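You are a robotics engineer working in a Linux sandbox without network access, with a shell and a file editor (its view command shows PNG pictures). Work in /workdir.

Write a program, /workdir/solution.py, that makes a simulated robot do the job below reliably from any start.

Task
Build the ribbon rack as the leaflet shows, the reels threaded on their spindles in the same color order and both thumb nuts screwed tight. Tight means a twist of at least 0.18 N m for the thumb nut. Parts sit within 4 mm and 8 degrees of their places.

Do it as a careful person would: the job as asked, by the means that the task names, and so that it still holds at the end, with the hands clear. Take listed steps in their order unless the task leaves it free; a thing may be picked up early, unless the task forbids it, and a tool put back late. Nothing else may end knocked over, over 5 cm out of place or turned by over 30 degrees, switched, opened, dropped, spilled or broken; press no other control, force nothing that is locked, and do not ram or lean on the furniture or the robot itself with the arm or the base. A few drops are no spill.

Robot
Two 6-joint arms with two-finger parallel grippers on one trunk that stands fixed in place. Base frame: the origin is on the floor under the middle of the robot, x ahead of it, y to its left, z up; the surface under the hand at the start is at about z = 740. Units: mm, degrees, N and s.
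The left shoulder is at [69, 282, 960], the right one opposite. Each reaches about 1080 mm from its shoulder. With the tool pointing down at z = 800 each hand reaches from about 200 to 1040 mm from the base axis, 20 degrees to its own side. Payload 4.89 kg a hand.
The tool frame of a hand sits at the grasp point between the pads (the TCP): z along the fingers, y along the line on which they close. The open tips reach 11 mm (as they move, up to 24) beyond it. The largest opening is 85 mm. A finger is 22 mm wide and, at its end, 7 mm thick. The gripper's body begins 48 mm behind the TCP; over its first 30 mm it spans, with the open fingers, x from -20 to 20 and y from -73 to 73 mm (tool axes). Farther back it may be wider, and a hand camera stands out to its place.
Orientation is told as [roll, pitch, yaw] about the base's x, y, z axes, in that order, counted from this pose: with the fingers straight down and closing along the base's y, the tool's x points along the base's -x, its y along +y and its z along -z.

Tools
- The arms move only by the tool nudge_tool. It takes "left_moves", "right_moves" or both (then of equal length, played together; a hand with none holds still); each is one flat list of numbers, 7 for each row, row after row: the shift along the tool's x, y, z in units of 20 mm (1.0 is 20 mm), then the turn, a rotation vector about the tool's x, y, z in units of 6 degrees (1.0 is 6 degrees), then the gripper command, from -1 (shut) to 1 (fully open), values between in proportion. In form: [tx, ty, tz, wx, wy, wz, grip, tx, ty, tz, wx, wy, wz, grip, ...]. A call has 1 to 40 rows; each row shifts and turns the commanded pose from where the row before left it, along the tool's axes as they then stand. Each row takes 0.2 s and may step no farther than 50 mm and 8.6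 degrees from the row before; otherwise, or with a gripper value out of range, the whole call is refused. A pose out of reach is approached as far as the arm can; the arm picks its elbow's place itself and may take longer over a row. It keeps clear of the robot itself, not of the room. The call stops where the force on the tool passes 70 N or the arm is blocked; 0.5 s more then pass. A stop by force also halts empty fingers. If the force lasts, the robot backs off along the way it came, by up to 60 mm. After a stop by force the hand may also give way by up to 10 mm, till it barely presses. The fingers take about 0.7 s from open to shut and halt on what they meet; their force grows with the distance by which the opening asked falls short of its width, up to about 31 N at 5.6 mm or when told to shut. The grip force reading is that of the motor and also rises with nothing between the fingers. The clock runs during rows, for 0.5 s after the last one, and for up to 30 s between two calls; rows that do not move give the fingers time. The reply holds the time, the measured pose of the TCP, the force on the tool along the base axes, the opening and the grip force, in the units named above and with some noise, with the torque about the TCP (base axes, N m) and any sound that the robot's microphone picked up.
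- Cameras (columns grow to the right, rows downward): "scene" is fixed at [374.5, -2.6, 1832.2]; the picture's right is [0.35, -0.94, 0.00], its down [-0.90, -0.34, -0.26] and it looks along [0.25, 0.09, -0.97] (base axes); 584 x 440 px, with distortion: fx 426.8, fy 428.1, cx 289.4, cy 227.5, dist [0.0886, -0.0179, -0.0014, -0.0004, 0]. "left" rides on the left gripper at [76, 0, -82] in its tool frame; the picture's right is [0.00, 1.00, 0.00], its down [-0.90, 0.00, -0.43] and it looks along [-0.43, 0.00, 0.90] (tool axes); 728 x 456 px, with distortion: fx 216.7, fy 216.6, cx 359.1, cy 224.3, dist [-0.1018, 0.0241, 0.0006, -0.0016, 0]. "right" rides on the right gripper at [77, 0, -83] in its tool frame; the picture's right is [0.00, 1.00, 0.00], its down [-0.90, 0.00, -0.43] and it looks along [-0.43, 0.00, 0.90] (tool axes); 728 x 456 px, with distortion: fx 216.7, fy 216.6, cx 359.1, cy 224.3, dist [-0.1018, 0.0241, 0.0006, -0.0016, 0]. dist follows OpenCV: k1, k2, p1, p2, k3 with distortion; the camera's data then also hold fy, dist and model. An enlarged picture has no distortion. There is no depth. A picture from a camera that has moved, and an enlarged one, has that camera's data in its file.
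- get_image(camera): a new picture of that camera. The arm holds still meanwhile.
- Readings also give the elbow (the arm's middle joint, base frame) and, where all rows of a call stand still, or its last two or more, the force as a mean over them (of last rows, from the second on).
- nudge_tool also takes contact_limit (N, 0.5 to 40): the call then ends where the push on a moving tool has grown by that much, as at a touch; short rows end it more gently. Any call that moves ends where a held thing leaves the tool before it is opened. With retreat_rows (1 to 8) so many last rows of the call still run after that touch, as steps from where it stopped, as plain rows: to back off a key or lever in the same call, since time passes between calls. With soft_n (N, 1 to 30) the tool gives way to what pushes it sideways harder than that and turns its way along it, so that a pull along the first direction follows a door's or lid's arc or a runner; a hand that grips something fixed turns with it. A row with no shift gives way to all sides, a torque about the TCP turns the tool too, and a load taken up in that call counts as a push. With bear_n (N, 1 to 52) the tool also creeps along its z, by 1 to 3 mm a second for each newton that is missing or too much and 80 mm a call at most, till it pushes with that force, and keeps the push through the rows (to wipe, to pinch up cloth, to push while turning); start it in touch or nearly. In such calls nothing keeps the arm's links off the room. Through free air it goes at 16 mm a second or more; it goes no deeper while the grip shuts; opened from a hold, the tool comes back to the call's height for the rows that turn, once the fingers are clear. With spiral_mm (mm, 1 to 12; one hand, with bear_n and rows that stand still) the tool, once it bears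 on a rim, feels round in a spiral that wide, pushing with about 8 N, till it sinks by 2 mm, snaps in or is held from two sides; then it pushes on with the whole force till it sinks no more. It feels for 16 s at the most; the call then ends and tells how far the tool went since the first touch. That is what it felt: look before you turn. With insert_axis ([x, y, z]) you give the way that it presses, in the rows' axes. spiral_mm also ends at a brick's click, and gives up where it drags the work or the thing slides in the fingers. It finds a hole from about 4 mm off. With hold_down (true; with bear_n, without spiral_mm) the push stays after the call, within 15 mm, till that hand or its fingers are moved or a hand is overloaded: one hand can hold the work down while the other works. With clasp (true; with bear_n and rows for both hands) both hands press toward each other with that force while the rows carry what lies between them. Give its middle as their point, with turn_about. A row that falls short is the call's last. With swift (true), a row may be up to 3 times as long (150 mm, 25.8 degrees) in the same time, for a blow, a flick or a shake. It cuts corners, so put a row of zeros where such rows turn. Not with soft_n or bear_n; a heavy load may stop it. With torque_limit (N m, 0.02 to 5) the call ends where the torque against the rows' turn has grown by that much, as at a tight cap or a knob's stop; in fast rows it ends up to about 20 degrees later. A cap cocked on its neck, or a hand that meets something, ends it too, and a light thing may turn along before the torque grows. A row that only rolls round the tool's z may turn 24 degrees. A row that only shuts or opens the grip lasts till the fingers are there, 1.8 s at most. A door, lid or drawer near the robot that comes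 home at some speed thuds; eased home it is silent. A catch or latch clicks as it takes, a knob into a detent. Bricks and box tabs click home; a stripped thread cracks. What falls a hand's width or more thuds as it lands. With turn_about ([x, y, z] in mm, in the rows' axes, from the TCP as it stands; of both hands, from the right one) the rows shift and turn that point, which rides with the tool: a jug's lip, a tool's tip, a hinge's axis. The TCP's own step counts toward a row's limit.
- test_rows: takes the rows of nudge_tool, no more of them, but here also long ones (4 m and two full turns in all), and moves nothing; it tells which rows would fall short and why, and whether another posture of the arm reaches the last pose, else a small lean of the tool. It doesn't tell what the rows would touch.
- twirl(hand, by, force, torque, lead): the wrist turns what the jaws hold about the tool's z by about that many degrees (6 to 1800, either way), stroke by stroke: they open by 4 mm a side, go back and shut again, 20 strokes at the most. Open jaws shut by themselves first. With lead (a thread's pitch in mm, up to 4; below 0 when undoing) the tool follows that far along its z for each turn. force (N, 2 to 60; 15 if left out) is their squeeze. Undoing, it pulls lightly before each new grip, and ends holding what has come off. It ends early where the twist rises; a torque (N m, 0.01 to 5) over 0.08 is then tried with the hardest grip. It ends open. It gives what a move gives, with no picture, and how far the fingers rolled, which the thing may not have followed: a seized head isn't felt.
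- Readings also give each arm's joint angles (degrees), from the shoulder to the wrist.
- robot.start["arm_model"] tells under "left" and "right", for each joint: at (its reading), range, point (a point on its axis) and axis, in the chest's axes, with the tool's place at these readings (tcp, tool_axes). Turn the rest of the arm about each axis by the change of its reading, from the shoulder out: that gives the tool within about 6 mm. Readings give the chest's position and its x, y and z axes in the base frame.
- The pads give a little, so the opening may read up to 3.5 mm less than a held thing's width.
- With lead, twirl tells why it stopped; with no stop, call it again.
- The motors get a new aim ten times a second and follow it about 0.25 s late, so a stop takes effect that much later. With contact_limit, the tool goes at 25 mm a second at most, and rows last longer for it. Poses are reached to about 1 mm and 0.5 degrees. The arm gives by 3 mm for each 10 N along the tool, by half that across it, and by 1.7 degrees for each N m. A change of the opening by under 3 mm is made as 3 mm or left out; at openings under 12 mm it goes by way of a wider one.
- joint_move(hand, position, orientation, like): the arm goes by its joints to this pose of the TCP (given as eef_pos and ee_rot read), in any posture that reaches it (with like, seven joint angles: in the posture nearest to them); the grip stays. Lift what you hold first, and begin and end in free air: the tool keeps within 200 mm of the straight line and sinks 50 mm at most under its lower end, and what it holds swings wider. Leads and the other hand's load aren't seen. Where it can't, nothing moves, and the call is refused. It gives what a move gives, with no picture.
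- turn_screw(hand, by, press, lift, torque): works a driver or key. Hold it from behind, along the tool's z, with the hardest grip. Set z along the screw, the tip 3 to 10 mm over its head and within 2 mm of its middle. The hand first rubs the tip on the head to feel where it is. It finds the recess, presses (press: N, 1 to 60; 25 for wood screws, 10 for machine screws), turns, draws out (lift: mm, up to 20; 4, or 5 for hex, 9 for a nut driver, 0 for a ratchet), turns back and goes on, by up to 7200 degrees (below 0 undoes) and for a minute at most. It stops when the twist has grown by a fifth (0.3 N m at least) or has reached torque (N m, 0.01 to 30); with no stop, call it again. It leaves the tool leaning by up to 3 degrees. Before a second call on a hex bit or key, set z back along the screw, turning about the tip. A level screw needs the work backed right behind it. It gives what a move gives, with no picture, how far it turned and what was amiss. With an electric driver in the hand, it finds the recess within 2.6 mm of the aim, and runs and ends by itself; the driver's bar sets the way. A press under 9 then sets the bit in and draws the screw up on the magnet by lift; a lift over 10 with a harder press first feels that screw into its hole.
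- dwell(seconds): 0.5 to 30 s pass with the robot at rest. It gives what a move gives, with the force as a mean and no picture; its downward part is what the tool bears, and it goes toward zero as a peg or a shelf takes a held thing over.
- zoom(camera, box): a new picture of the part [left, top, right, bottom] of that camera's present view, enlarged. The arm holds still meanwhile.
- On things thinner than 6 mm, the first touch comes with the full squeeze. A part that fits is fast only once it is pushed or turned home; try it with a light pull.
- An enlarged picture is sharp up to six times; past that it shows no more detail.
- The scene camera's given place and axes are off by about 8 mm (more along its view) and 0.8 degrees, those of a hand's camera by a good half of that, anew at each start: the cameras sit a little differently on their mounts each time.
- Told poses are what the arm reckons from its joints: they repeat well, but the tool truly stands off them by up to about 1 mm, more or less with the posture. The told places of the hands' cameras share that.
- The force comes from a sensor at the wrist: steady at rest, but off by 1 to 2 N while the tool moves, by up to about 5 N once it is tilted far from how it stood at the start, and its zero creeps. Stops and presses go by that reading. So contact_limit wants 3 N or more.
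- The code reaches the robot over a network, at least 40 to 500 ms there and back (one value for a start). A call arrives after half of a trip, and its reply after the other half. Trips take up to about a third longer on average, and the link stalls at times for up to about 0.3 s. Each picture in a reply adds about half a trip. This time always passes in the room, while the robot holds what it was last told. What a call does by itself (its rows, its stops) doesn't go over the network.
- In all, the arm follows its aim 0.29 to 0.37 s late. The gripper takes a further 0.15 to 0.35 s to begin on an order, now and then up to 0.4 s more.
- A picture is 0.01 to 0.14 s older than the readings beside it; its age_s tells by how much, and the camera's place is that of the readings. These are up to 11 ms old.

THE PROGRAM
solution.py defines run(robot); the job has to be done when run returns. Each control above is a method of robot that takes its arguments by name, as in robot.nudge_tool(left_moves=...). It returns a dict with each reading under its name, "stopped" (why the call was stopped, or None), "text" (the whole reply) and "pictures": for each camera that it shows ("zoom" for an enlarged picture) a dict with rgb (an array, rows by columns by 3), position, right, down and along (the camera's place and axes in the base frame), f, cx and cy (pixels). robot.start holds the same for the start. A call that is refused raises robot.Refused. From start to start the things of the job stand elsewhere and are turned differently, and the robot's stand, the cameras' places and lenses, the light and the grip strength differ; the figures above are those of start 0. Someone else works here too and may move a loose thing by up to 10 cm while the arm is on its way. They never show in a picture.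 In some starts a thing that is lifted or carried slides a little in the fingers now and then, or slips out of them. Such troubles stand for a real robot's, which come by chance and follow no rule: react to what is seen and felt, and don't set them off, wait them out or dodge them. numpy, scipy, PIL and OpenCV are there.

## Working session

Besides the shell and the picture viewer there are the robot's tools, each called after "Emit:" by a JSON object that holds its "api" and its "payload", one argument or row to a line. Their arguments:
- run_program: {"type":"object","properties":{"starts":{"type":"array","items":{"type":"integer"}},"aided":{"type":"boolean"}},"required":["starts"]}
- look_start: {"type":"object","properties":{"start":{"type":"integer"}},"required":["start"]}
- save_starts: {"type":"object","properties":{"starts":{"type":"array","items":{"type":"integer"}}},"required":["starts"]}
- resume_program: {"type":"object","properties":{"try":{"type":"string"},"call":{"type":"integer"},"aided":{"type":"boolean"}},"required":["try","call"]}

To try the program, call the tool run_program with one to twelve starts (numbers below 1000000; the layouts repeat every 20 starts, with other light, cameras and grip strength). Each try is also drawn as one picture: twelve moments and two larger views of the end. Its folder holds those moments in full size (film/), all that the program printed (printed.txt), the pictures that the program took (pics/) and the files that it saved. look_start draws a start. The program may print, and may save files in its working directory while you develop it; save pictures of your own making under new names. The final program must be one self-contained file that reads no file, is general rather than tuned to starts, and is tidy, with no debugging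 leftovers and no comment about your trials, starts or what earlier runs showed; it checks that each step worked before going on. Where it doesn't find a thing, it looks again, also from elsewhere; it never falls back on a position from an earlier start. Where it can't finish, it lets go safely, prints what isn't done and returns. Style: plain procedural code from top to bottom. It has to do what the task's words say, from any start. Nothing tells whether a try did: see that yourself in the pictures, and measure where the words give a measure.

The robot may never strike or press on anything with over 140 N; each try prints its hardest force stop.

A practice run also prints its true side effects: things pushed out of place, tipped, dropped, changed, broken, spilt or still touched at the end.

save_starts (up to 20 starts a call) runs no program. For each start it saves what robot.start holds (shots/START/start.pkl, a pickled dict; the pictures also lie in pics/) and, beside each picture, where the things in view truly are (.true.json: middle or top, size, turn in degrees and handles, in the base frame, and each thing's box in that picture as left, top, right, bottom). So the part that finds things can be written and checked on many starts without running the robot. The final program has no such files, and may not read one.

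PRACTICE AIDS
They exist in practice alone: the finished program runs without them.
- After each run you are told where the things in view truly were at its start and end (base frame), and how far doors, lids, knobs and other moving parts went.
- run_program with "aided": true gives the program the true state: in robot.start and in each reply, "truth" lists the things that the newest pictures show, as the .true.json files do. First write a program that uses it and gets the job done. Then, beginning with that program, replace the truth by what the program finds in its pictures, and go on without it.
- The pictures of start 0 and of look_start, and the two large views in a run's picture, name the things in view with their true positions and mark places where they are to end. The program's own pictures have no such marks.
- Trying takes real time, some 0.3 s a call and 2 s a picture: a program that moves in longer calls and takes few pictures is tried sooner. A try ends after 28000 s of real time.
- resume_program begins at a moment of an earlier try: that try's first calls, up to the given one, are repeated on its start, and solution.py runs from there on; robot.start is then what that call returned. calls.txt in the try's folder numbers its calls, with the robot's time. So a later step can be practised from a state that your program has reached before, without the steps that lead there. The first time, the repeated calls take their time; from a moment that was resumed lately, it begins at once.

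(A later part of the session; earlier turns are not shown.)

```bash
cd /workdir && ls && wc -l src/* && cat src/00_head.py src/10_geometry.py src/20_shapes.py src/25_design.py
```

```text
__pycache__
build.sh
dev.py
mont.py
pics
runs
sheet.py
shots
solution.py
src
start0
t1.py
t2.py
t3.py
t_cal.py
tr.py
v
    8 src/00_head.py
   54 src/10_geometry.py
   98 src/20_shapes.py
   39 src/25_design.py
  181 src/30_vision.py
   58 src/35_search.py
  164 src/40_motion.py
  281 src/50_survey.py
  168 src/60_handling.py
  189 src/70_steps.py
   14 src/90_run.py
   65 src/dbg.py
   12 src/x_gather.py
   47 src/x_lib.py
 1378 total
"""Builds the ribbon rack of the leaflet: sides, two loaded spindles, keeper strips, thumb nuts, guide hoop.

Lengths are in mm, angles in degrees, forces in N; poses are 4x4 matrices in the robot's base frame.
"""
import cv2
import numpy as np
from scipy.optimize import least_squares, linear_sum_assignment
from scipy.spatial.transform import Rotation


# ---------------------------------------------------------------- geometry

def frame(position=(0, 0, 0), turn=(0, 0, 0)):
    """A 4x4 pose from a position and a rotation vector in degrees."""
    T = np.eye(4)
    T[:3, :3] = cv2.Rodrigues(np.radians(np.array(turn, float)))[0]
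    T[:3, 3] = position
    return T


def shift(x=0.0, y=0.0, z=0.0):
    return frame((x, y, z))


def spin(x=0.0, y=0.0, z=0.0):
    return frame(turn=(x, y, z))


def inverse(T):
    return np.linalg.inv(T)


def apply(T, points):
    return np.asarray(points, float) @ T[:3, :3].T + T[:3, 3]


def turn_of(T):
    """The rotation vector of a pose, in degrees."""
    return np.degrees(Rotation.from_matrix(T[:3, :3]).as_rotvec())


def yaw_of(T):
    return np.degrees(np.arctan2(T[1, 0], T[0, 0]))


def unit(v):
    return v / np.maximum(np.linalg.norm(v, axis=-1, keepdims=True), 1e-9)


def distance(A, B):
    return np.linalg.norm(A[:3, 3] - B[:3, 3])


def turned_onto(a, b):
    """The least rotation that takes direction a to direction b."""
    axis = np.cross(a, b)
    return frame(turn=unit(axis) * np.degrees(np.arctan2(np.linalg.norm(axis), np.dot(a, b))))


def hand_pose(position, yaw=0.0, pitch=0.0):
    """A tool pose that points down; a positive pitch leans its tip toward its camera's side."""
    return frame(position, (0, 0, yaw)) @ spin(y=pitch + 180)


# ---------------------------------------------------------------- the shapes of the kit's parts

def make_shape(boxes=(), rods=(), lines=(), rings=(), spacing=2.0):
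    """Solids (boxes: two corners; rods: axis, centre, radius, half length) and the edges that show on them."""
    return {"boxes": [(np.minimum(a, b).astype(float), np.maximum(a, b).astype(float)) for a, b in boxes],
            "rods": [(axis, np.array(centre, float), radius, half) for axis, centre, radius, half in rods],
            "lines": [(np.array(a, float), np.array(b, float)) for a, b in lines],
            "rings": [(axis, np.array(centre, float), radius) for axis, centre, radius in rings],
            "spacing": spacing}


def rectangle(x0, x1, y0, y1, z):
    corners = [(x0, y0, z), (x1, y0, z), (x1, y1, z), (x0, y1, z)]
    return list(zip(corners, corners[1:] + corners[:1]))


def uprights(x0, x1, y0, y1, z0, z1):
    return [((x, y, z0), (x, y, z1)) for x in (x0, x1) for y in (y0, y1)]


def gripper_shape(gap):
    """The gripper at this opening, in its tool frame."""
    half, tip = gap / 2, tip_depth(gap)
    boxes = [((-20, -40, -80), (20, 40, -48)), ((-40, -45, -240), (40, 45, -78))]
    for s in (-1, 1):
        boxes += [((-11, s * half, tip - 38), (11, s * (half + 7.5), tip)),
                  ((-13, s * half, tip - 48), (13, s * (half + 16), tip - 22)),
                  ((-14, s * half, tip - 62), (14, s * (half + 30), tip - 38))]
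        for k in np.linspace(0, 1, 4):
            y, z = 13 + k * (half - 5), -50 + k * (tip + 3)
            boxes.append(((-19.5, s * (y - 7), z - 10), (19.5, s * (y + 7), z + 7)))
    return make_shape(boxes)


def tip_depth(gap):
    """How far the fingertips reach beyond the TCP at this opening."""
    return -32.6 + np.sqrt(57.2 ** 2 - (gap / 2 - 5.4) ** 2)


def side_shape():
    """A slotted side; the origin is on its top, under the stud."""
    boxes = [((-57.5, -8, -72), (57.5, 8, -24))]
    lines = rectangle(-57.5, 57.5, -8, 8, -72) + uprights(-57.5, 57.5, -8, 8, -71, 0)
    for x0, x1 in ((-57.5, -41.3), (-30.3, 30.3), (41.3, 57.5)):
        boxes.append(((x0, -8, -25), (x1, 8, 0)))
        lines += rectangle(x0 + 0.5 * (x0 > -50), x1 - 0.5 * (x1 < 50), -8, 8, 0)
    lines += uprights(-41.3, -30.3, -8, 8, -24, -2) + uprights(30.3, 41.3, -8, 8, -24, -2)
    return make_shape(boxes, [(2, (0, 0, 9), 2.9, 9)], lines, spacing=2.5)


def keeper_shape():
    """A keeper strip with its two feet; the origin is on its top, in the hole."""
    boxes = [((-57.5, -8, -8), (57.5, 8, 0))]
    lines = rectangle(-57.5, 57.5, -8, 8, 0) + rectangle(-57.5, 57.5, -8, 8, -8)
    lines += uprights(-57.5, 57.5, -8, 8, -8, 0)
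    for x0, x1 in ((-40.5, -31), (31, 40.5)):
        boxes.append(((x0, -7, -16), (x1, 7, -7)))
        lines += rectangle(x0, x1, -7, 7, -16) + uprights(x0, x1, -7, 7, -16, -8)
    return make_shape(boxes, lines=lines, rings=[(2, (0, 0, 0), 3.6), (2, (0, 0, -8), 3.6)])


def spindle_shape():
    """A spindle along x, with its collar in the middle and its tapered ends."""
    rods = [(0, (0, 0, 0), 4.9, 78), (0, (0, 0, 0), 9, 14.5)]
    rings = [(0, (s * 14.8, 0, 0), 8.6) for s in (-1, 1)] + [(0, (s * 86.3, 0, 0), 2.5) for s in (-1, 1)]
    return make_shape(rods=rods, rings=rings)


def hoop_shape():
    """The guide hoop; the origin is in the middle of its bar, which runs along x."""
    return make_shape(rods=[(0, (0, 0, 0), 3, 40), (2, (-48, 0, -29), 3, 20), (2, (48, 0, -29), 3, 20)])


def reel_shape():
    """A reel; the origin is in the middle of one face."""
    rings = [(2, (0, 0, z), radius) for z in (0, -22) for radius in (6, 15, 25, 28)]
    return make_shape(rods=[(2, (0, 0, -11), 27.2, 11)], rings=rings, spacing=3.0)


def nut_shape():
    """A thumb nut; the origin is in the middle of one face."""
    rings = [(2, (0, 0, z), radius) for z in (0, -10) for radius in (3, 12.8)]
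    return make_shape(rods=[(2, (0, 0, -5), 12.9, 5)], rings=rings, spacing=1.2)


def base_shape():
    """The base; the origin is in the middle of its top, and the hoop's holes lie toward -x."""
    lines = rectangle(-87.5, 87.5, -98, 98, 0)
    for s in (-1, 1):
        lines += rectangle(-45.1, 72.1, s * 60.5, s * 77.5, 0)
    return make_shape([((-87.5, -98, -22), (87.5, 98, 0))], lines=lines,
                      rings=[(2, (-72.5, s * 48, 0), 3.6) for s in (-1, 1)], spacing=4.0)


SHAPES = {"base": base_shape(), "side": side_shape(), "spindle": spindle_shape(), "reel": reel_shape(),
          "keeper": keeper_shape(), "nut": nut_shape(), "hoop": hoop_shape()}

# The leaflet: the colours on each spindle from left to right, the back one first.
COLOUR_ORDER = (("blue", "purple", "pink", "black"), ("red", "orange", "yellow", "green"))

# Each ribbon's red, green and blue as shares of its reel's white.
RIBBONS = {"blue": (0.36, 0.56, 0.93), "purple": (0.62, 0.40, 0.85), "pink": (0.98, 0.73, 0.88),
           "black": (0.30, 0.30, 0.33), "red": (0.90, 0.30, 0.33), "orange": (0.98, 0.68, 0.33),
           "yellow": (0.98, 0.90, 0.40), "green": (0.36, 0.75, 0.46)}

# Places in the base's frame, and the spindles' places in a side's frame.
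SIDE_PLACES = (shift(13.5, -69, 58), shift(13.5, 69, 58))
HOOP_PLACE = frame((-72.5, 0, 36), (0, 0, 90))
SPINDLE_SEATS = ((35.8, 0, -19), (-35.8, 0, -19))

# How a part is gripped: its width, the opening that goes round it, how far below its origin the tips go.
GRIPS = {"side": (16, 30, 32), "spindle": (18, 30, 12), "reel": (56, 67, 18), "keeper": (16, 25, 7.5),
         "nut": (26, 35, 7), "hoop": (6, 20, 8)}

# How a part may stand or lie: its attitude, its top's height over the mat, the turns to try,
# and how unsure its shifts and turns are then.
STANCES = {
    "reel": [(np.eye(4), 22, [0], (3, 3, 4, 8, 8, 0))],
    "side": [(np.eye(4), 72, range(-12, 13, 3), (3, 3, 2, 1, 1, 2))],
    "spindle": [(np.eye(4), 17, range(-12, 13, 2), (3, 3, 2, 0, 1, 2))],
    "hoop": [(np.eye(4), 50, range(78, 103, 3), (3, 3, 2, 3, 1, 2))],
    "keeper": [(np.eye(4), 16, range(0, 180, 4), (3, 3, 4, 3, 4, 2)),
               (shift(z=-8) @ spin(x=90), 12, range(0, 360, 4), (3, 4, 3, 3, 2, 4))],
    "nut": [(np.eye(4), 10, [0], (3, 3, 4, 6, 6, 0))],
}

# The holders that the sides, the spindles and the hoop come in, in these parts' frames.
HOLDERS = {"side": make_shape([((-42, -15, -72), (42, 15, -59))]),
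           "spindle": make_shape([((s * 49, -14, -17), (s * 61, 14, 3)) for s in (-1, 1)]),
           "hoop": make_shape([((-63, -11, -50), (63, 11, -33))])}

# Where to look for parts, from the base's middle; each round is tried when those before it showed nothing.
SEARCH_ROUNDS = ([(-90, -400), (-90, -200), (-90, 0), (-90, 200), (-90, 380)],
                 [(130, -400), (130, -220), (90, 0), (90, 300)],
                 [(-190, -380), (-190, -120), (-190, 120), (-190, 380), (0, 520)])
```

```bash
cd /workdir && cat src/30_vision.py src/35_search.py
```

```text
# ---------------------------------------------------------------- fitting shapes to pictures

def project(view, points):
    """Pixels of base-frame points."""
    p = apply(inverse(view["pose"]), points)
    xy = p[..., :2] / np.maximum(p[..., 2:], 1.0)
    x, y = np.clip(xy[..., 0], -3, 3), np.clip(xy[..., 1], -3, 3)
    k1, k2, p1, p2 = view["dist"][:4]
    r2 = x * x + y * y
    radial = 1 + k1 * r2 + k2 * r2 * r2
    u = x * radial + 2 * p1 * x * y + p2 * (r2 + 2 * x * x)
    v = y * radial + p1 * (r2 + 2 * y * y) + 2 * p2 * x * y
    return np.stack([view["cx"] + view["f"] * u, view["cy"] + view["fy"] * v], -1)


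def in_picture(view, pixels, margin):
    height, width = view["image"].shape[:2]
    return np.all((pixels >= margin) & (pixels < np.array([width, height]) - 1 - margin), axis=-1)


def sample(view, pixels):
    """Colours at an array (rows, columns, 2) of pixels."""
    return cv2.remap(view["image"], pixels.astype(np.float32), None, cv2.INTER_LINEAR,
                     borderMode=cv2.BORDER_REPLICATE)


def hidden(shape, points, eye, grow):
    """Which of the points the shape, grown by so much, hides from the eye (all in the shape's frame)."""
    ray = eye - points
    ray[np.abs(ray) < 1e-6] = 1e-6
    result = np.zeros(len(points), bool)
    for low, high in shape["boxes"]:
        a, b = (low - grow - points) / ray, (high + grow - points) / ray
        result |= np.maximum(np.minimum(a, b).max(1), 0) < np.minimum(np.maximum(a, b).min(1), 1)
    for axis, centre, radius, half in shape["rods"]:
        across = np.arange(3) != axis
        p, d = (points - centre)[:, across], ray[:, across]
        dd, pd = (d * d).sum(1), (p * d).sum(1)
        root = np.sqrt(np.maximum(pd * pd - dd * ((p * p).sum(1) - (radius + grow) ** 2), 0))
        a, b = [(centre[axis] + s * (half + grow) - points[:, axis]) / ray[:, axis] for s in (-1, 1)]
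        enter = np.max([(-pd - root) / dd, np.minimum(a, b), np.zeros(len(p))], axis=0)
        leave = np.min([(-pd + root) / dd, np.maximum(a, b), np.ones(len(p))], axis=0)
        result |= enter < leave
    return result


def outline(shape, eye, spacing):
    """Points and directions along the edges that the shape shows to the eye, in the shape's frame."""
    lines = list(shape["lines"])
    for axis, centre, radius, half in shape["rods"]:
        along = np.eye(3)[axis]
        toward = (eye - centre) * (1 - along)
        cosine = radius / max(np.linalg.norm(toward), 1.05 * radius)
        toward = unit(toward)
        for side in (-1, 1):
            flank = centre + radius * (cosine * toward + side * np.sqrt(1 - cosine ** 2) * np.cross(along, toward))
            lines.append((flank - half * along, flank + half * along))
    points, directions = [], []
    for a, b in lines:
        count = max(2, int(np.linalg.norm(b - a) / spacing))
        points.append(a + np.outer((np.arange(count) + 1) / (count + 1), b - a))
        directions.append(np.tile(unit(b - a), (count, 1)))
    for axis, centre, radius in shape["rings"]:
        angle = np.linspace(0, 2 * np.pi, max(16, int(2 * np.pi * radius / spacing)), endpoint=False)
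        u, v = np.eye(3)[(axis + 1) % 3], np.eye(3)[(axis + 2) % 3]
        points.append(centre + radius * (np.outer(np.cos(angle), u) + np.outer(np.sin(angle), v)))
        directions.append(np.outer(-np.sin(angle), u) + np.outer(np.cos(angle), v))
    points, directions = np.vstack(points), np.vstack(directions)
    seen = ~hidden(shape, points, eye, -0.15)
    return points[seen], directions[seen]


def behind(view, points, blockers, grow):
    """Which base-frame points the camera's own gripper or the blockers (shape, pose) hide."""
    result = np.zeros(len(points), bool)
    for shape, pose in list(blockers) + view["blockers"]:
        back = inverse(pose)
        result |= hidden(shape, apply(back, points), apply(back, view["pose"][:3, 3]), grow)
    return result


def find_edges(view, shape, pose, reach, blockers=()):
    """For points on the shape's outline, the strongest picture edges within reach (mm) across it."""
    eye = apply(inverse(pose), view["pose"][:3, 3])
    points, directions = outline(shape, eye, shape["spacing"])
    pixels = project(view, apply(pose, points))
    tangent = project(view, apply(pose, points + 0.1 * directions)) - pixels
    scale = view["f"] / np.maximum(apply(inverse(view["pose"]) @ pose, points)[:, 2], 1.0)
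    usable = in_picture(view, pixels, 3) & (np.linalg.norm(tangent, axis=1) > 0.025 * scale) & (scale < 40)
    usable &= ~behind(view, apply(pose, points), blockers, 0.8)
    if not usable.any():
        return None
    points, pixels, tangent, scale = points[usable], pixels[usable], unit(tangent[usable]), scale[usable]
    normal = tangent[:, ::-1] * [1, -1]
    span = np.ceil(reach * np.median(scale)) + 2
    steps = np.arange(-span, span + 0.1, 0.5)
    across = pixels[:, None] + steps[:, None] * normal[:, None]
    profile = sum(sample(view, across + k * tangent[:, None]) for k in (-1.2, 0, 1.2)) / 3
    slope = np.linalg.norm(profile[:, 2:] - profile[:, :-2], axis=2)
    slope /= 0.4 + profile[:, 1:-1].max(2) / 160
    before, middle, after = slope[:, :-2], slope[:, 1:-1], slope[:, 2:]
    peak = np.where((middle > before) & (middle >= after) & (middle > 3.5), middle, 0)
    offset = steps[2:-2] + 0.25 * (after - before) / np.maximum(2 * middle - before - after, 1e-6)
    best = np.argsort(-peak, axis=1)[:, :4]
    peak, offset = np.take_along_axis(peak, best, 1), np.take_along_axis(offset, best, 1)
    offset[peak <= 0.2 * peak[:, :1]] = 1e4
    return {"points": points, "pixels": pixels, "normal": normal, "offset": offset, "scale": scale}


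def edge_errors(edges, view, pose):
    """How far (mm) each outline point lies from each of its picture edges."""
    moved = ((project(view, apply(pose, edges["points"])) - edges["pixels"]) * edges["normal"]).sum(1)
    return (moved[:, None] - edges["offset"]) / edges["scale"][:, None]


def nearest(errors):
    return np.take_along_axis(errors, np.abs(errors).argmin(1)[:, None], 1)[:, 0]


def solve(shape, arrange, spread, reach, blockers=(), finest=0.5):
    """Finds the numbers q for which the shape fits best; arrange(q) lists (view, the shape's pose).

    spread tells how far from zero each number is expected. Returns q and the share of the outline that fits."""
    q = np.zeros(len(spread))
    share = 0.0
    for stage in (reach, max(reach / 2, 2 * finest), 2 * finest):
        found = [find_edges(view, shape, pose, stage, blockers) for view, pose in arrange(q)]
        if sum(len(edges["points"]) for edges in found if edges) < 20:
            return q, 0.0

        def errors_at(numbers):
            return np.vstack([edge_errors(edges, view, pose)
                              for edges, (view, pose) in zip(found, arrange(numbers)) if edges])

        errors = errors_at(q)
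        slopes = np.stack([(errors_at(q + step) - errors)[:, 0] / 0.01 for step in 0.01 * np.eye(len(q))], 1)
        step = np.zeros(len(q))
        if stage == reach:
            step = best_jump(errors, slopes, np.array(spread), reach)
        for width in np.geomspace(max(stage / 2, finest), max(stage / 5, finest), 6):
            error = nearest(errors + (slopes @ step)[:, None])
            weight = np.maximum(1 - (error / width) ** 2, 0) ** 2 / width ** 2
            prior = 1 / np.square(spread)
            step -= np.linalg.solve(slopes.T @ (weight[:, None] * slopes) + np.diag(prior),
                                    slopes.T @ (weight * error) + prior * (q + step))
        q = q + step
        slack = np.concatenate([np.maximum(finest, 0.8 / edges["scale"]) for edges in found if edges])
        share = np.mean(np.abs(nearest(errors_at(q))) < slack)
    return q, share


def best_jump(errors, slopes, spread, reach):
    """A coarse search for the step that brings the most outline points onto picture edges."""
    random = np.random.default_rng(0)
    pick = random.permutation(len(errors))[:200]
    errors, slopes = errors[pick], slopes[pick]
    size = np.minimum(spread, 0.5 * reach / np.maximum(np.abs(slopes).max(0), 1e-6))
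    best = np.zeros((1, len(spread)))
    for narrow in (1.0, 0.5, 0.25):
        trials = np.vstack([best, np.repeat(best, 400 // len(best), 0)])
        trials[len(best):] += narrow * size * random.normal(size=trials[len(best):].shape)
        miss = np.abs(errors + (trials @ slopes.T)[:, :, None]).min(2)
        score = np.exp(-(miss / (0.25 * reach * narrow)) ** 2).mean(1) - 0.003 * ((trials / spread) ** 2).sum(1)
        best = trials[np.argsort(-score)[:8]]
    return best[0]


def fit(views, shape, pose, spread, reach=4.0, blockers=()):
    """Refines a pose; spread: how unsure its shifts (mm) and turns (degrees) are, along the shape's axes."""
    free = np.flatnonzero(spread)

    def moved(q):
        six = np.zeros(6)
        six[free] = q
        return pose @ frame(six[:3], six[3:])

    q, share = solve(shape, lambda q: [(view, moved(q)) for view in views], np.array(spread, float)[free],
                     reach, blockers)
    return moved(q), share


# ---------------------------------------------------------------- searching a picture for a shape

GRID = 1.25


def plan_view(view, height, centre, size):
    """The picture laid flat on the level plane at this height; returns its edges and its corner's place."""
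    count = 4 * int(size / GRID / 2)
    corner = np.array([centre[0] - count * GRID / 2, centre[1] - count * GRID / 2, height])
    rows, columns = np.mgrid[:count, :count]
    points = corner + GRID * np.stack([columns, rows, 0 * rows], -1)
    pixels = project(view, points)
    coarse = points[::4, ::4].reshape(-1, 3)
    clear = ~behind(view, coarse, (), 3.0) & (apply(inverse(view["pose"]), coarse)[:, 2] > 20)
    clear = np.kron(clear.reshape(count // 4, -1), np.ones((4, 4))) * in_picture(view, pixels, 2)
    flat = np.log(sample(view, pixels) + 25)
    slope = cv2.Sobel(flat, -1, 1, 0, scale=1 / 8) + 1j * cv2.Sobel(flat, -1, 0, 1, scale=1 / 8)
    doubled = (slope ** 2).sum(2)
    edges = doubled / (np.abs(doubled) + 0.035 ** 2) * clear
    return [part.astype(np.float32) for part in (edges.real, edges.imag)], corner


def search(view, shape, stance, height, centre, size, yaws):
    """The best places (score, pose) for the shape, standing as stance has it with its top at this height."""
    edges, corner = plan_view(view, height, centre, size)
    points, directions = outline(shape, apply(inverse(stance), (0.01, 0.02, 3000)), 1.0)
    points, directions = apply(stance, points), directions @ stance[:3, :3].T
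    level = (np.abs(points[:, 2]) < 1.5) & (np.abs(directions[:, 2]) < 0.5)
    points, directions = points[level] @ [1, 1j, 0] / GRID, directions[level] @ [1, 1j, 0]
    half = int(np.abs(points).max()) + 2
    scores = []
    for yaw in yaws:
        turn = np.exp(1j * np.radians(yaw))
        stencil = np.zeros((2 * half + 1, 2 * half + 1), complex)
        cells = np.rint(points * turn) + half * (1 + 1j)
        np.add.at(stencil, (cells.imag.astype(int), cells.real.astype(int)), -(directions * turn) ** 2 / len(points))
        scores.append(sum(cv2.filter2D(field, -1, part.astype(np.float32), borderType=cv2.BORDER_CONSTANT)
                          for field, part in zip(edges, (stencil.real, stencil.imag))))
    best, which = np.max(scores, 0), np.argmax(scores, 0)
    rows, columns = np.nonzero((best == cv2.dilate(best, np.ones((17, 17)))) & (best > 0.25))
    order = np.argsort(-best[rows, columns])[:80]
    return [(best[r, c], frame(corner + GRID * np.array([c, r, 0]), (0, 0, yaws[which[r, c]])) @ stance)
            for r, c in zip(rows[order], columns[order])]


def colour_at(view, pose, points):
    """The median colour at these points of a thing, or None if they are out of sight."""
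    points = apply(pose, points)
    pixels = project(view, points)
    seen = in_picture(view, pixels, 1) & ~behind(view, points, (), 1.0)
    return np.median(sample(view, pixels[seen][None])[0], 0) if seen.any() else None


def circle(radius, z=0.0):
    angle = np.linspace(0, 2 * np.pi, 36, endpoint=False)
    return np.stack([radius * np.cos(angle), radius * np.sin(angle), z + 0 * angle], 1)
```

```bash
cd /workdir && cat src/40_motion.py src/50_survey.py
```

```text
# ---------------------------------------------------------------- the robot

HANDS = ("left", "right")
OTHER = {"left": "right", "right": "left"}
SIGN = {"left": 1, "right": -1}
world = {}


class Setback(Exception):
    """A step went wrong and can be tried again."""


def command(name, **arguments):
    """Calls one of the robot's controls and keeps its readings."""
    try:
        reply = getattr(world["robot"], name)(**arguments)
    except world["robot"].Refused as refusal:
        raise Setback(f"{name} was refused: {refusal}")
    if "left_eef_pos" in reply:
        world["reading"] = reply
    return reply


def read_pose(hand):
    pose = frame(world["reading"][hand + "_eef_pos"])
    pose[:3, :3] = Rotation.from_euler("xyz", world["reading"][hand + "_ee_rot"], degrees=True).as_matrix()
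    return pose @ spin(y=180)


def read_gap(hand):
    return world["reading"][hand + "_finger_gap"]


def arm_state(hand, pose):
    """For a tool pose: the arm's heading, how far it stretches, the tool's lean and its roll from that heading."""
    wrist = apply(pose, (0, 0, -242)) - world["shoulder"][hand]
    heading = np.arctan2(wrist[1], wrist[0]) + SIGN[hand] * np.arcsin(min(1, 134 / np.hypot(*wrist[:2])))
    normal = np.array([-np.sin(heading), np.cos(heading), 0])
    forearm_end = wrist - 100 * unit(np.cross(pose[:3, 2], normal))
    stretch = np.linalg.norm(forearm_end - normal * (forearm_end @ normal))
    lean = turned_onto((0, 0, -1), pose[:3, 2])
    roll = (yaw_of(inverse(lean) @ pose @ spin(y=180)) - np.degrees(heading) + 180) % 360 - 180
    return np.degrees(heading), stretch, turn_of(lean), roll


def reachable(hand, *poses):
    states = [arm_state(hand, pose) for pose in poses]
    return all(230 < stretch < 808 and abs(roll) < 160 for heading, stretch, lean, roll in states)


def between(hand, start, end, step, turn, ease):
    """Poses along a straight line; the wrist rolls the way round that its joint allows."""
    (heading0, _, lean0, roll0), (heading1, _, lean1, roll1) = arm_state(hand, start), arm_state(hand, end)
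    yaw0, yaw1 = heading0 + roll0, heading1 + roll1
    count = max(distance(start, end) / step, np.hypot(yaw1 - yaw0, np.linalg.norm(lean1 - lean0)) / turn, 1)
    ramp = 2 if ease else 0
    count = int(np.ceil(count - 1e-6)) + ramp
    speeds = np.minimum(np.minimum(np.arange(count), np.arange(count)[::-1]) + 1, ramp + 1)
    return [frame((1 - k) * start[:3, 3] + k * end[:3, 3], (1 - k) * lean0 + k * lean1)
            @ hand_pose((0, 0, 0), (1 - k) * yaw0 + k * yaw1) for k in np.cumsum(speeds) / speeds.sum()]


def play(hand, poses, **options):
    """Sends the hand through these poses, one a row. Returns why it was stopped, or None."""
    for first in range(0, len(poses), 40):
        rows = []
        for pose in poses[first:first + 40]:
            step = inverse(world["aim"][hand]) @ pose
            rows += [*step[:3, 3] / 20, *turn_of(step) / 6, world["opening"][hand] / 42.5 - 1]
            world["aim"][hand] = pose
        stopped = command("nudge_tool", **{hand + "_moves": [float(x) for x in rows]}, **options)["stopped"]
        for holder, part in world["held"].items():
            if part and read_gap(holder) < part["gap"] - 5:
                world["held"][holder] = None
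                world["aim"][hand] = read_pose(hand)
                raise Setback(f"the {part['kind']} slipped out of the {holder} hand")
        lag = inverse(world["aim"][hand]) @ read_pose(hand)
        if stopped or np.linalg.norm(lag[:3, 3]) > 5 or np.linalg.norm(turn_of(lag)) > 2:
            world["aim"][hand] = read_pose(hand)
            return stopped or "it fell short"
    return None


def move(hand, *waypoints, step=45.0, turn=8.2):
    """Moves through free air by way of these poses."""
    poses = [world["aim"][hand]]
    for waypoint in waypoints:
        poses += between(hand, poses[-1], waypoint, step, turn, ease=True)
    stopped = play(hand, poses[1:] + poses[-1:])
    if stopped:
        raise Setback(f"the {hand} hand did not get there: {stopped}")


def at_height(pose, z):
    return shift(z=z - pose[2, 3]) @ pose


def travel(hand, goal, height, **speed):
    """Moves up to this height at least, across, and down to the goal."""
    start = world["aim"][hand]
    waypoints = [at_height(start, height)] if start[2, 3] < height - 1 else []
    waypoints += [at_height(goal, height)] if goal[2, 3] < height - 1 else []
    move(hand, *waypoints, goal, **speed)


def set_opening(hand, opening):
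    world["opening"][hand] = float(np.clip(opening, 0, 85))
    play(hand, [world["aim"][hand]])


# ---------------------------------------------------------------- the hands' cameras

def take_picture(hand, box=None):
    """A view from the hand's camera, enlarged to the box if there is one."""
    if box is None:
        picture = command("get_image", camera=hand)["pictures"][hand]
    else:
        picture = command("zoom", camera=hand, box=[int(x) for x in box])["pictures"]["zoom"]
    return make_view(hand, picture)


def make_view(hand, picture):
    """A picture with its camera's calibrated pose, and the tool's pose as the camera's place tells it."""
    told = frame(picture["position"])
    told[:3, :3] = Rotation.from_matrix(np.stack([picture[k] for k in ("right", "down", "along")], 1)).as_matrix()
    mounts = world["mounts"][hand]
    mounts.append(inverse(read_pose(hand)) @ told)
    world["mount"][hand] = frame(np.median([m[:3, 3] for m in mounts], 0), np.median([turn_of(m) for m in mounts], 0))
    tool = told @ inverse(world["mount"][hand])
    return {"image": cv2.GaussianBlur(picture["rgb"].astype(np.float32), (0, 0), 0.7),
            "pose": told @ world["correction"][hand], "tool": tool, "hand": hand,
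            "f": picture["f"], "fy": picture.get("fy", picture["f"]), "cx": picture["cx"], "cy": picture["cy"],
            "dist": picture.get("dist", np.zeros(5)), "blockers": [(gripper_shape(read_gap(hand)), tool)]}


def close_up(hand, points, margin):
    """An enlarged view that shows these base-frame points and a margin (mm) around them."""
    lens = dict(world["lens"][hand], pose=read_pose(hand) @ world["mount"][hand] @ world["correction"][hand])
    height, width = lens["image"].shape[:2]
    around = (np.reshape(points, (-1, 1, 3)) + margin * np.vstack([np.eye(3), -np.eye(3)])).reshape(-1, 3)
    pixels = np.clip(project(lens, around), 0, (width, height))
    half = np.array([width, height]) * np.clip((np.ptp(pixels, axis=0) / (width, height)).max(), 1 / 6, 0.8) / 2
    middle = np.clip((pixels.min(0) + pixels.max(0)) / 2, half, (width, height) - half)
    return take_picture(hand, [*(middle - half), *(middle + half)])


def looking_at(point, away, yaw=0.0, pitch=0.0, slant=10.0):
    """The tool pose from which the camera sees the point from that far, at a slant from the tool's direction."""
    turned = hand_pose((0, 0, 0), yaw, pitch)
    sight = np.array([-np.sin(np.radians(slant)), 0, np.cos(np.radians(slant))])
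    return frame(point) @ turned @ inverse(frame(world["mount"]["left"][:3, 3] + away * sight))


def begin(robot):
    world.clear()
    start = robot.start
    world.update(robot=robot, reading=start, mount={}, mounts={hand: [] for hand in HANDS},
                 correction={hand: np.eye(4) for hand in HANDS})
    world["aim"] = {hand: read_pose(hand) for hand in HANDS}
    world["opening"] = {hand: 85.0 for hand in HANDS}
    world["shoulder"] = {hand: np.add(start["chest position"], start["arm_model"][hand]["point"][0]) for hand in HANDS}
    world["lens"] = {hand: make_view(hand, start["pictures"][hand]) for hand in HANDS}


# ---------------------------------------------------------------- finding the things

def viewpoint(hand, point, away, yaw=0.0, pitch=0.0, slant=10.0):
    """A pose to look at the point from; it leans toward the shoulder as far as the arm's reach asks."""
    pose = looking_at(point, away, yaw, pitch, slant)
    outward = unit((np.asarray(point) - world["shoulder"][hand]) * [1, 1, 0])
    for lean in range(0, 50, 4):
        leaned = frame(point, lean * np.cross(outward, (0, 0, 1))) @ inverse(frame(point)) @ pose
        if reachable(hand, leaned):
            return leaned
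    raise Setback(f"the {hand} hand cannot look at {np.round(point)}")


def park(hand):
    """Takes the hand out of the other one's way."""
    goal = hand_pose((430, SIGN[hand] * 390, world["mat"] + 240))
    if distance(world["aim"][hand], goal) > 5:
        travel(hand, goal, world["mat"] + 170)


def spot_base():
    """The rough pose of the base, from the first pictures or else from new ones."""
    views = list(world["lens"].values())
    for place in (None, (650, 100), (650, -150), (500, 0), (800, 0), (650, 350), (650, -400)):
        if place:
            hand = "left" if place[1] >= 0 else "right"
            park(OTHER[hand])
            travel(hand, viewpoint(hand, (*place, world["mat"]), 400), world["mat"] + 240)
            views = [take_picture(hand)]
        yaws = np.arange(-180, 180, 2) if place else np.arange(-20, 21, 2)
        found = [hit for view in views for hit in search(
            view, SHAPES["base"], np.eye(4), world["mat"] + 22, view["tool"][:2, 3] + (80, 0), 400, yaws)]
        score, pose = max(found, key=lambda hit: hit[0], default=(0, None))
        if score > (0.5 if place else 0.58):
            return pose
    raise Setback("the base is nowhere to be seen")


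def calibrate(hand, base):
    """Finds how the hand's camera truly sits, from views of the base. Returns the base's pose."""
    shape = SHAPES["base"]
    corners = [a for a, b in shape["lines"][:4]]
    world["correction"][hand] = np.eye(4)
    views, seen = [], []
    for away, yaw, pitch in ((330, 0, 8), (230, 0, -22), (240, -80, 20), (225, 0, 12), (240, 80, 20), (235, 80, -15)):
        travel(hand, viewpoint(hand, base[:3, 3], away, SIGN[hand] * yaw, pitch), base[2, 3] + 120)
        view = close_up(hand, apply(base, corners), 20)
        hits = search(view, shape, np.eye(4), base[2, 3], base[:2, 3], 180, yaw_of(base) + np.arange(-4, 5))
        if hits:
            pose, share = fit([view], shape, hits[0][1], (4, 4, 8, 0.5, 0.5, 1), 8)
            pose, share = fit([view], shape, pose, (2, 2, 2, 0.5, 0.5, 0.5), 3)
            if share > 0.7:
                views.append(view)
                seen.append(pose)
    if len(views) < 5:
        raise Setback(f"the {hand} camera did not see the base well")

    def arrange(q):
        pose = base @ frame(q[6:9], (0, 0, q[9]))
        return [(view, view["pose"] @ inverse(view["pose"] @ frame(q[:3], q[3:6])) @ pose) for view in views]

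    def misfit(q):
        return np.ravel([apply(pose, corners) - apply(fitted, corners) for (_, pose), fitted in zip(arrange(q), seen)])

    rough = least_squares(misfit, np.zeros(10)).x
    fine, share = solve(shape, lambda q: arrange(rough + q), [2, 2, 3, 0.4, 0.4, 0.4, 2, 2, 2, 0.5], 3)
    if share < 0.8:
        raise Setback(f"the views of the {hand} camera do not agree")
    q = rough + fine
    world["correction"][hand] = frame(q[:3], q[3:6])
    return base @ frame(q[6:9], (0, 0, q[9]))


def gap_to(shape, pose, points):
    """The distance from the nearest of the points to the shape's solids (below zero inside)."""
    points = apply(inverse(pose), points)
    beyond = [np.maximum(low - points, points - high) for low, high in shape["boxes"]]
    for axis, centre, radius, half in shape["rods"]:
        offset = points - centre
        beyond.append(np.stack([np.linalg.norm(np.delete(offset, axis, 1), axis=1) - radius,
                                np.abs(offset[:, axis]) - half], 1))
    return min((np.linalg.norm(np.maximum(b, 0), axis=1) + np.minimum(b.max(1), 0)).min() for b in beyond)


def core_points(shape):
    """A few points well inside the shape's solids."""
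    points = [low + k * (high - low) for low, high in shape["boxes"] for k in (0.3, 0.5, 0.7)]
    return np.array(points + [centre + k * half * np.eye(3)[axis]
                              for axis, centre, _, half in shape["rods"] for k in (-0.5, 0, 0.5)])


def hull_points(shape):
    """The corners of boxes round the shape's solids."""
    boxes = list(shape["boxes"])
    for axis, centre, radius, half in shape["rods"]:
        size = np.where(np.arange(3) == axis, half, radius)
        boxes.append((centre - size, centre + size))
    return np.array([np.where(corner, low, high) for low, high in boxes for corner in np.ndindex(2, 2, 2)])


def rack_parts():
    """Shapes and poses of the base and of what is built onto it."""
    return [(SHAPES[kind], world["base"] @ place) for kind, place in [("base", np.eye(4))] + world["built"]]


def held_parts():
    """Shapes and poses of what the hands hold."""
    return [(part["shape"], read_pose(hand) @ part["grip"]) for hand, part in world["held"].items() if part]


def ribbon_misfit(view, pose):
    """How far a reel's ring is from each ribbon colour, with its own white as the measure."""
    white, ring = colour_at(view, pose, circle(10.5)), colour_at(view, pose, circle(20))
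    if white is None or ring is None:
        return None
    share = np.log((ring + 2) / (white + 2))
    errors = {name: share - np.log(colour) for name, colour in RIBBONS.items()}
    return {name: np.linalg.norm(error - 0.7 * error.mean()) for name, error in errors.items()}


def looks_like(kind, view, pose):
    """Whether the colours at this pose suit such a part."""
    along = np.linspace(-1, 1, 15)[:, None] * [1, 0, 0]
    probes = {"reel": (circle(10.5), circle(20)), "nut": (circle(8), circle(0.8)),
              "side": (25 * along + (0, 5, 0), 25 * along - (0, 5, 0)), "spindle": (45 * along[[0, 1, 2, -3, -2, -1]], 10 * along),
              "hoop": (38 * along + (0, 1.7, 0), 38 * along - (0, 1.7, 0)),
              "keeper": (45 * along + apply(inverse(pose), pose[:3, 3] + (0, 0, 0)) - (0, 0, 3 * (pose[2, 2] < 0.5)),) * 2}
    first, second = (colour_at(view, pose, points) for points in probes[kind])
    if first is None or second is None:
        return False
    warm = [np.log((colour[0] + 5) / (colour[2] + 5)) - world["warmth"][view["hand"]] for colour in (first, second)]
    if kind == "reel":
        return first.min() > 1.1 * second.min()
    if kind == "nut":
        return first.sum() > 1.1 * second.sum() or warm[0] > 0.7
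    if kind == "spindle":
        return first[1] > 1.15 * second[1] and warm[1] > 0.25
    if kind == "keeper":
        return warm[0] > 0.15 and first[0] > 1.03 * first[1]
    return max(warm) > (0.55 if kind == "hoop" else 0.15)


def detect(view, kind, centre, size):
    """The things of this kind that the view shows within the square around the centre, the surest first."""
    shape, found = SHAPES[kind], []
    rack = rack_parts()
    for stance, height, yaws, spread in STANCES[kind]:
        hits = search(view, shape, stance, world["mat"] + height, centre, size, yaws)
        hits = [(score, pose) for score, pose in hits if score > 0.45 and looks_like(kind, view, pose)
                and all(gap_to(*part, apply(pose, core_points(shape))) > -2 for part in rack)]
        for score, pose in hits[:8 if kind == "reel" else 5]:
            sight = unit(pose[:3, 3] - view["pose"][:3, 3])
            poses = [frame(sight * sink / -sight[2]) @ pose for sink in (0, 7)]
            pose, share = max((fit([view], shape, pose, spread, 4, rack) for pose in poses), key=lambda r: r[1])
            if share > 0.5:
                slant = np.hypot(*sight[:2])
                found.append({"kind": kind, "pose": pose, "spread": spread, "share": share,
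                              "score": (score + 2 * share) / 3 - 0.1 * slant,
                              "misfit": ribbon_misfit(view, pose) if kind == "reel" else None})
    return sorted(found, key=lambda thing: -thing["score"])


def overlap(thing, other):
    return any(gap_to(SHAPES[a["kind"]], a["pose"], apply(b["pose"], core_points(SHAPES[b["kind"]]))) < 2
               for a, b in ((thing, other), (other, thing)))


def remember(found):
    """Adds things to those that lie about; of two in one place, the surer one stays."""
    kept = []
    for thing in sorted(world["things"] + found, key=lambda thing: -thing["score"] - 0.1 * (thing["kind"] == "reel")):
        if thing["score"] > 0.5 and not any(overlap(thing, other) for other in kept):
            kept.append(thing)
    world["things"] = kept


def survey(hand, spots, kinds):
    """Looks down on these spots (in the base's frame) for things of these kinds."""
    for spot in spots:
        point = world["base"][:3, 3] + (*spot, -22)
        make_room(hand, point)
        travel(hand, viewpoint(hand, point, 320, 0, 10), world["mat"] + 150)
        view = take_picture(hand)
        remember([thing for kind in kinds for thing in detect(view, kind, view["pose"][:2, 3] + (30, 0), 250)])


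def make_room(hand, point):
    """Sends the other hand aside if it is near the point."""
    other = OTHER[hand]
    pose = world["aim"][other]
    short = 290 - SIGN[other] * (pose[1, 3] - point[1])
    if short > 0 and not world["held"][other]:
        park(other)
        pose = world["aim"][other]
        short = 290 - SIGN[other] * (pose[1, 3] - point[1])
    if short > 0:
        move(other, shift(y=SIGN[other] * short) @ pose, step=30)


def nearer_hand(point):
    return "left" if point[1] > world["base"][1, 3] + 60 else "right"


def likeliest(kind, colour):
    """The thing that most likely is the part asked for, or None."""
    things = [thing for thing in world["things"] if thing["kind"] == kind]
    if colour:
        things = [thing for thing in things if thing["misfit"]]
        wanted = [name for name in RIBBONS if name not in world["threaded"]]
        costs = np.array([[thing["misfit"][name] - thing["score"] for name in wanted] for thing in things])
        pairs = zip(*linear_sum_assignment(costs.reshape(len(things), len(wanted))))
        things = [things[i] for i, j in pairs if wanted[j] == colour
                  and things[i]["misfit"][colour] < min(things[i]["misfit"][name] for name in wanted) + 0.15]
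    return max(things, key=lambda thing: thing["score"], default=None)


def forget(thing):
    world["things"] = [other for other in world["things"] if other is not thing]


def examine(hand, thing):
    """A close look at a thing. Returns the thing as it is now and the view, or None if it is not there."""
    kind, point = thing["kind"], thing["pose"][:3, 3]
    hull = apply(thing["pose"], hull_points(SHAPES[kind]))
    make_room(hand, point)
    yaw = arm_state(hand, hand_pose(point))[0]
    away = 130 + 0.5 * np.ptp(hull, axis=0).max()
    travel(hand, viewpoint(hand, point, away, yaw, 12, 5), world["mat"] + 135)
    view = close_up(hand, hull, 14)
    forget(thing)
    found = [other for other in detect(view, kind, point, 25 + 0.5 * np.ptp(hull, axis=0).max())
             if distance(other["pose"], thing["pose"]) < 20 and other["share"] > 0.6]
    if not found:
        remember(detect(take_picture(hand), kind, point, 170))
        return None
    world["things"] = [other for other in world["things"] if not overlap(other, found[0])] + found[:1]
    return found[0], view


def locate(kind, colour=None, choose_hand=lambda thing: "left"):
    """Finds a part and looks at it closely. Returns the hand that looked, the thing and the view."""
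    rounds = list(SEARCH_ROUNDS)
    for _ in range(16):
        thing = likeliest(kind, colour)
        if thing:
            hand = choose_hand(thing)
            seen = examine(hand, thing)
            if seen and (not colour or likeliest(kind, colour) is seen[0]):
                return (hand, *seen)
        elif rounds:
            for spot in rounds.pop(0):
                hand = "right" if world["held"]["left"] else nearer_hand(world["base"][:3, 3] + (*spot, 0))
                survey(hand, [spot], [kind])
        else:
            break
    raise Setback(f"no {colour + ' ' if colour else ''}{kind} was found")


def find_base(hand, yaw=0.0):
    """Measures the base anew, from above, with whatever the hand holds."""
    shape = SHAPES["base"]
    corners = [a for a, b in shape["lines"][:4]]
    for attempt in range(3):
        base = world["base"]
        point = apply(base, (-10, 0, 0))
        make_room(hand, point)
        pose = viewpoint(hand, point, 265, yaw_of(base) + yaw, 0, 2 if world["held"][hand] else 10)
        travel(hand, pose, world["mat"] + 185, step=30 if world["held"][hand] else 45)
        view = close_up(hand, apply(base, corners), 12)
        blockers = rack_parts()[1:] + held_parts()
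        base, share = fit([view], shape, base, (2, 2, 0.7, 0, 0, 0.7), 5, blockers)
        if share > 0.72:
            world["base"] = base
            return view
        hits = search(take_picture(hand), shape, np.eye(4), base[2, 3], base[:2, 3], 290,
                      yaw_of(base) + np.arange(-60, 61, 2))
        if hits:
            world["base"] = hits[0][1]
    raise Setback("the base cannot be made out")
```

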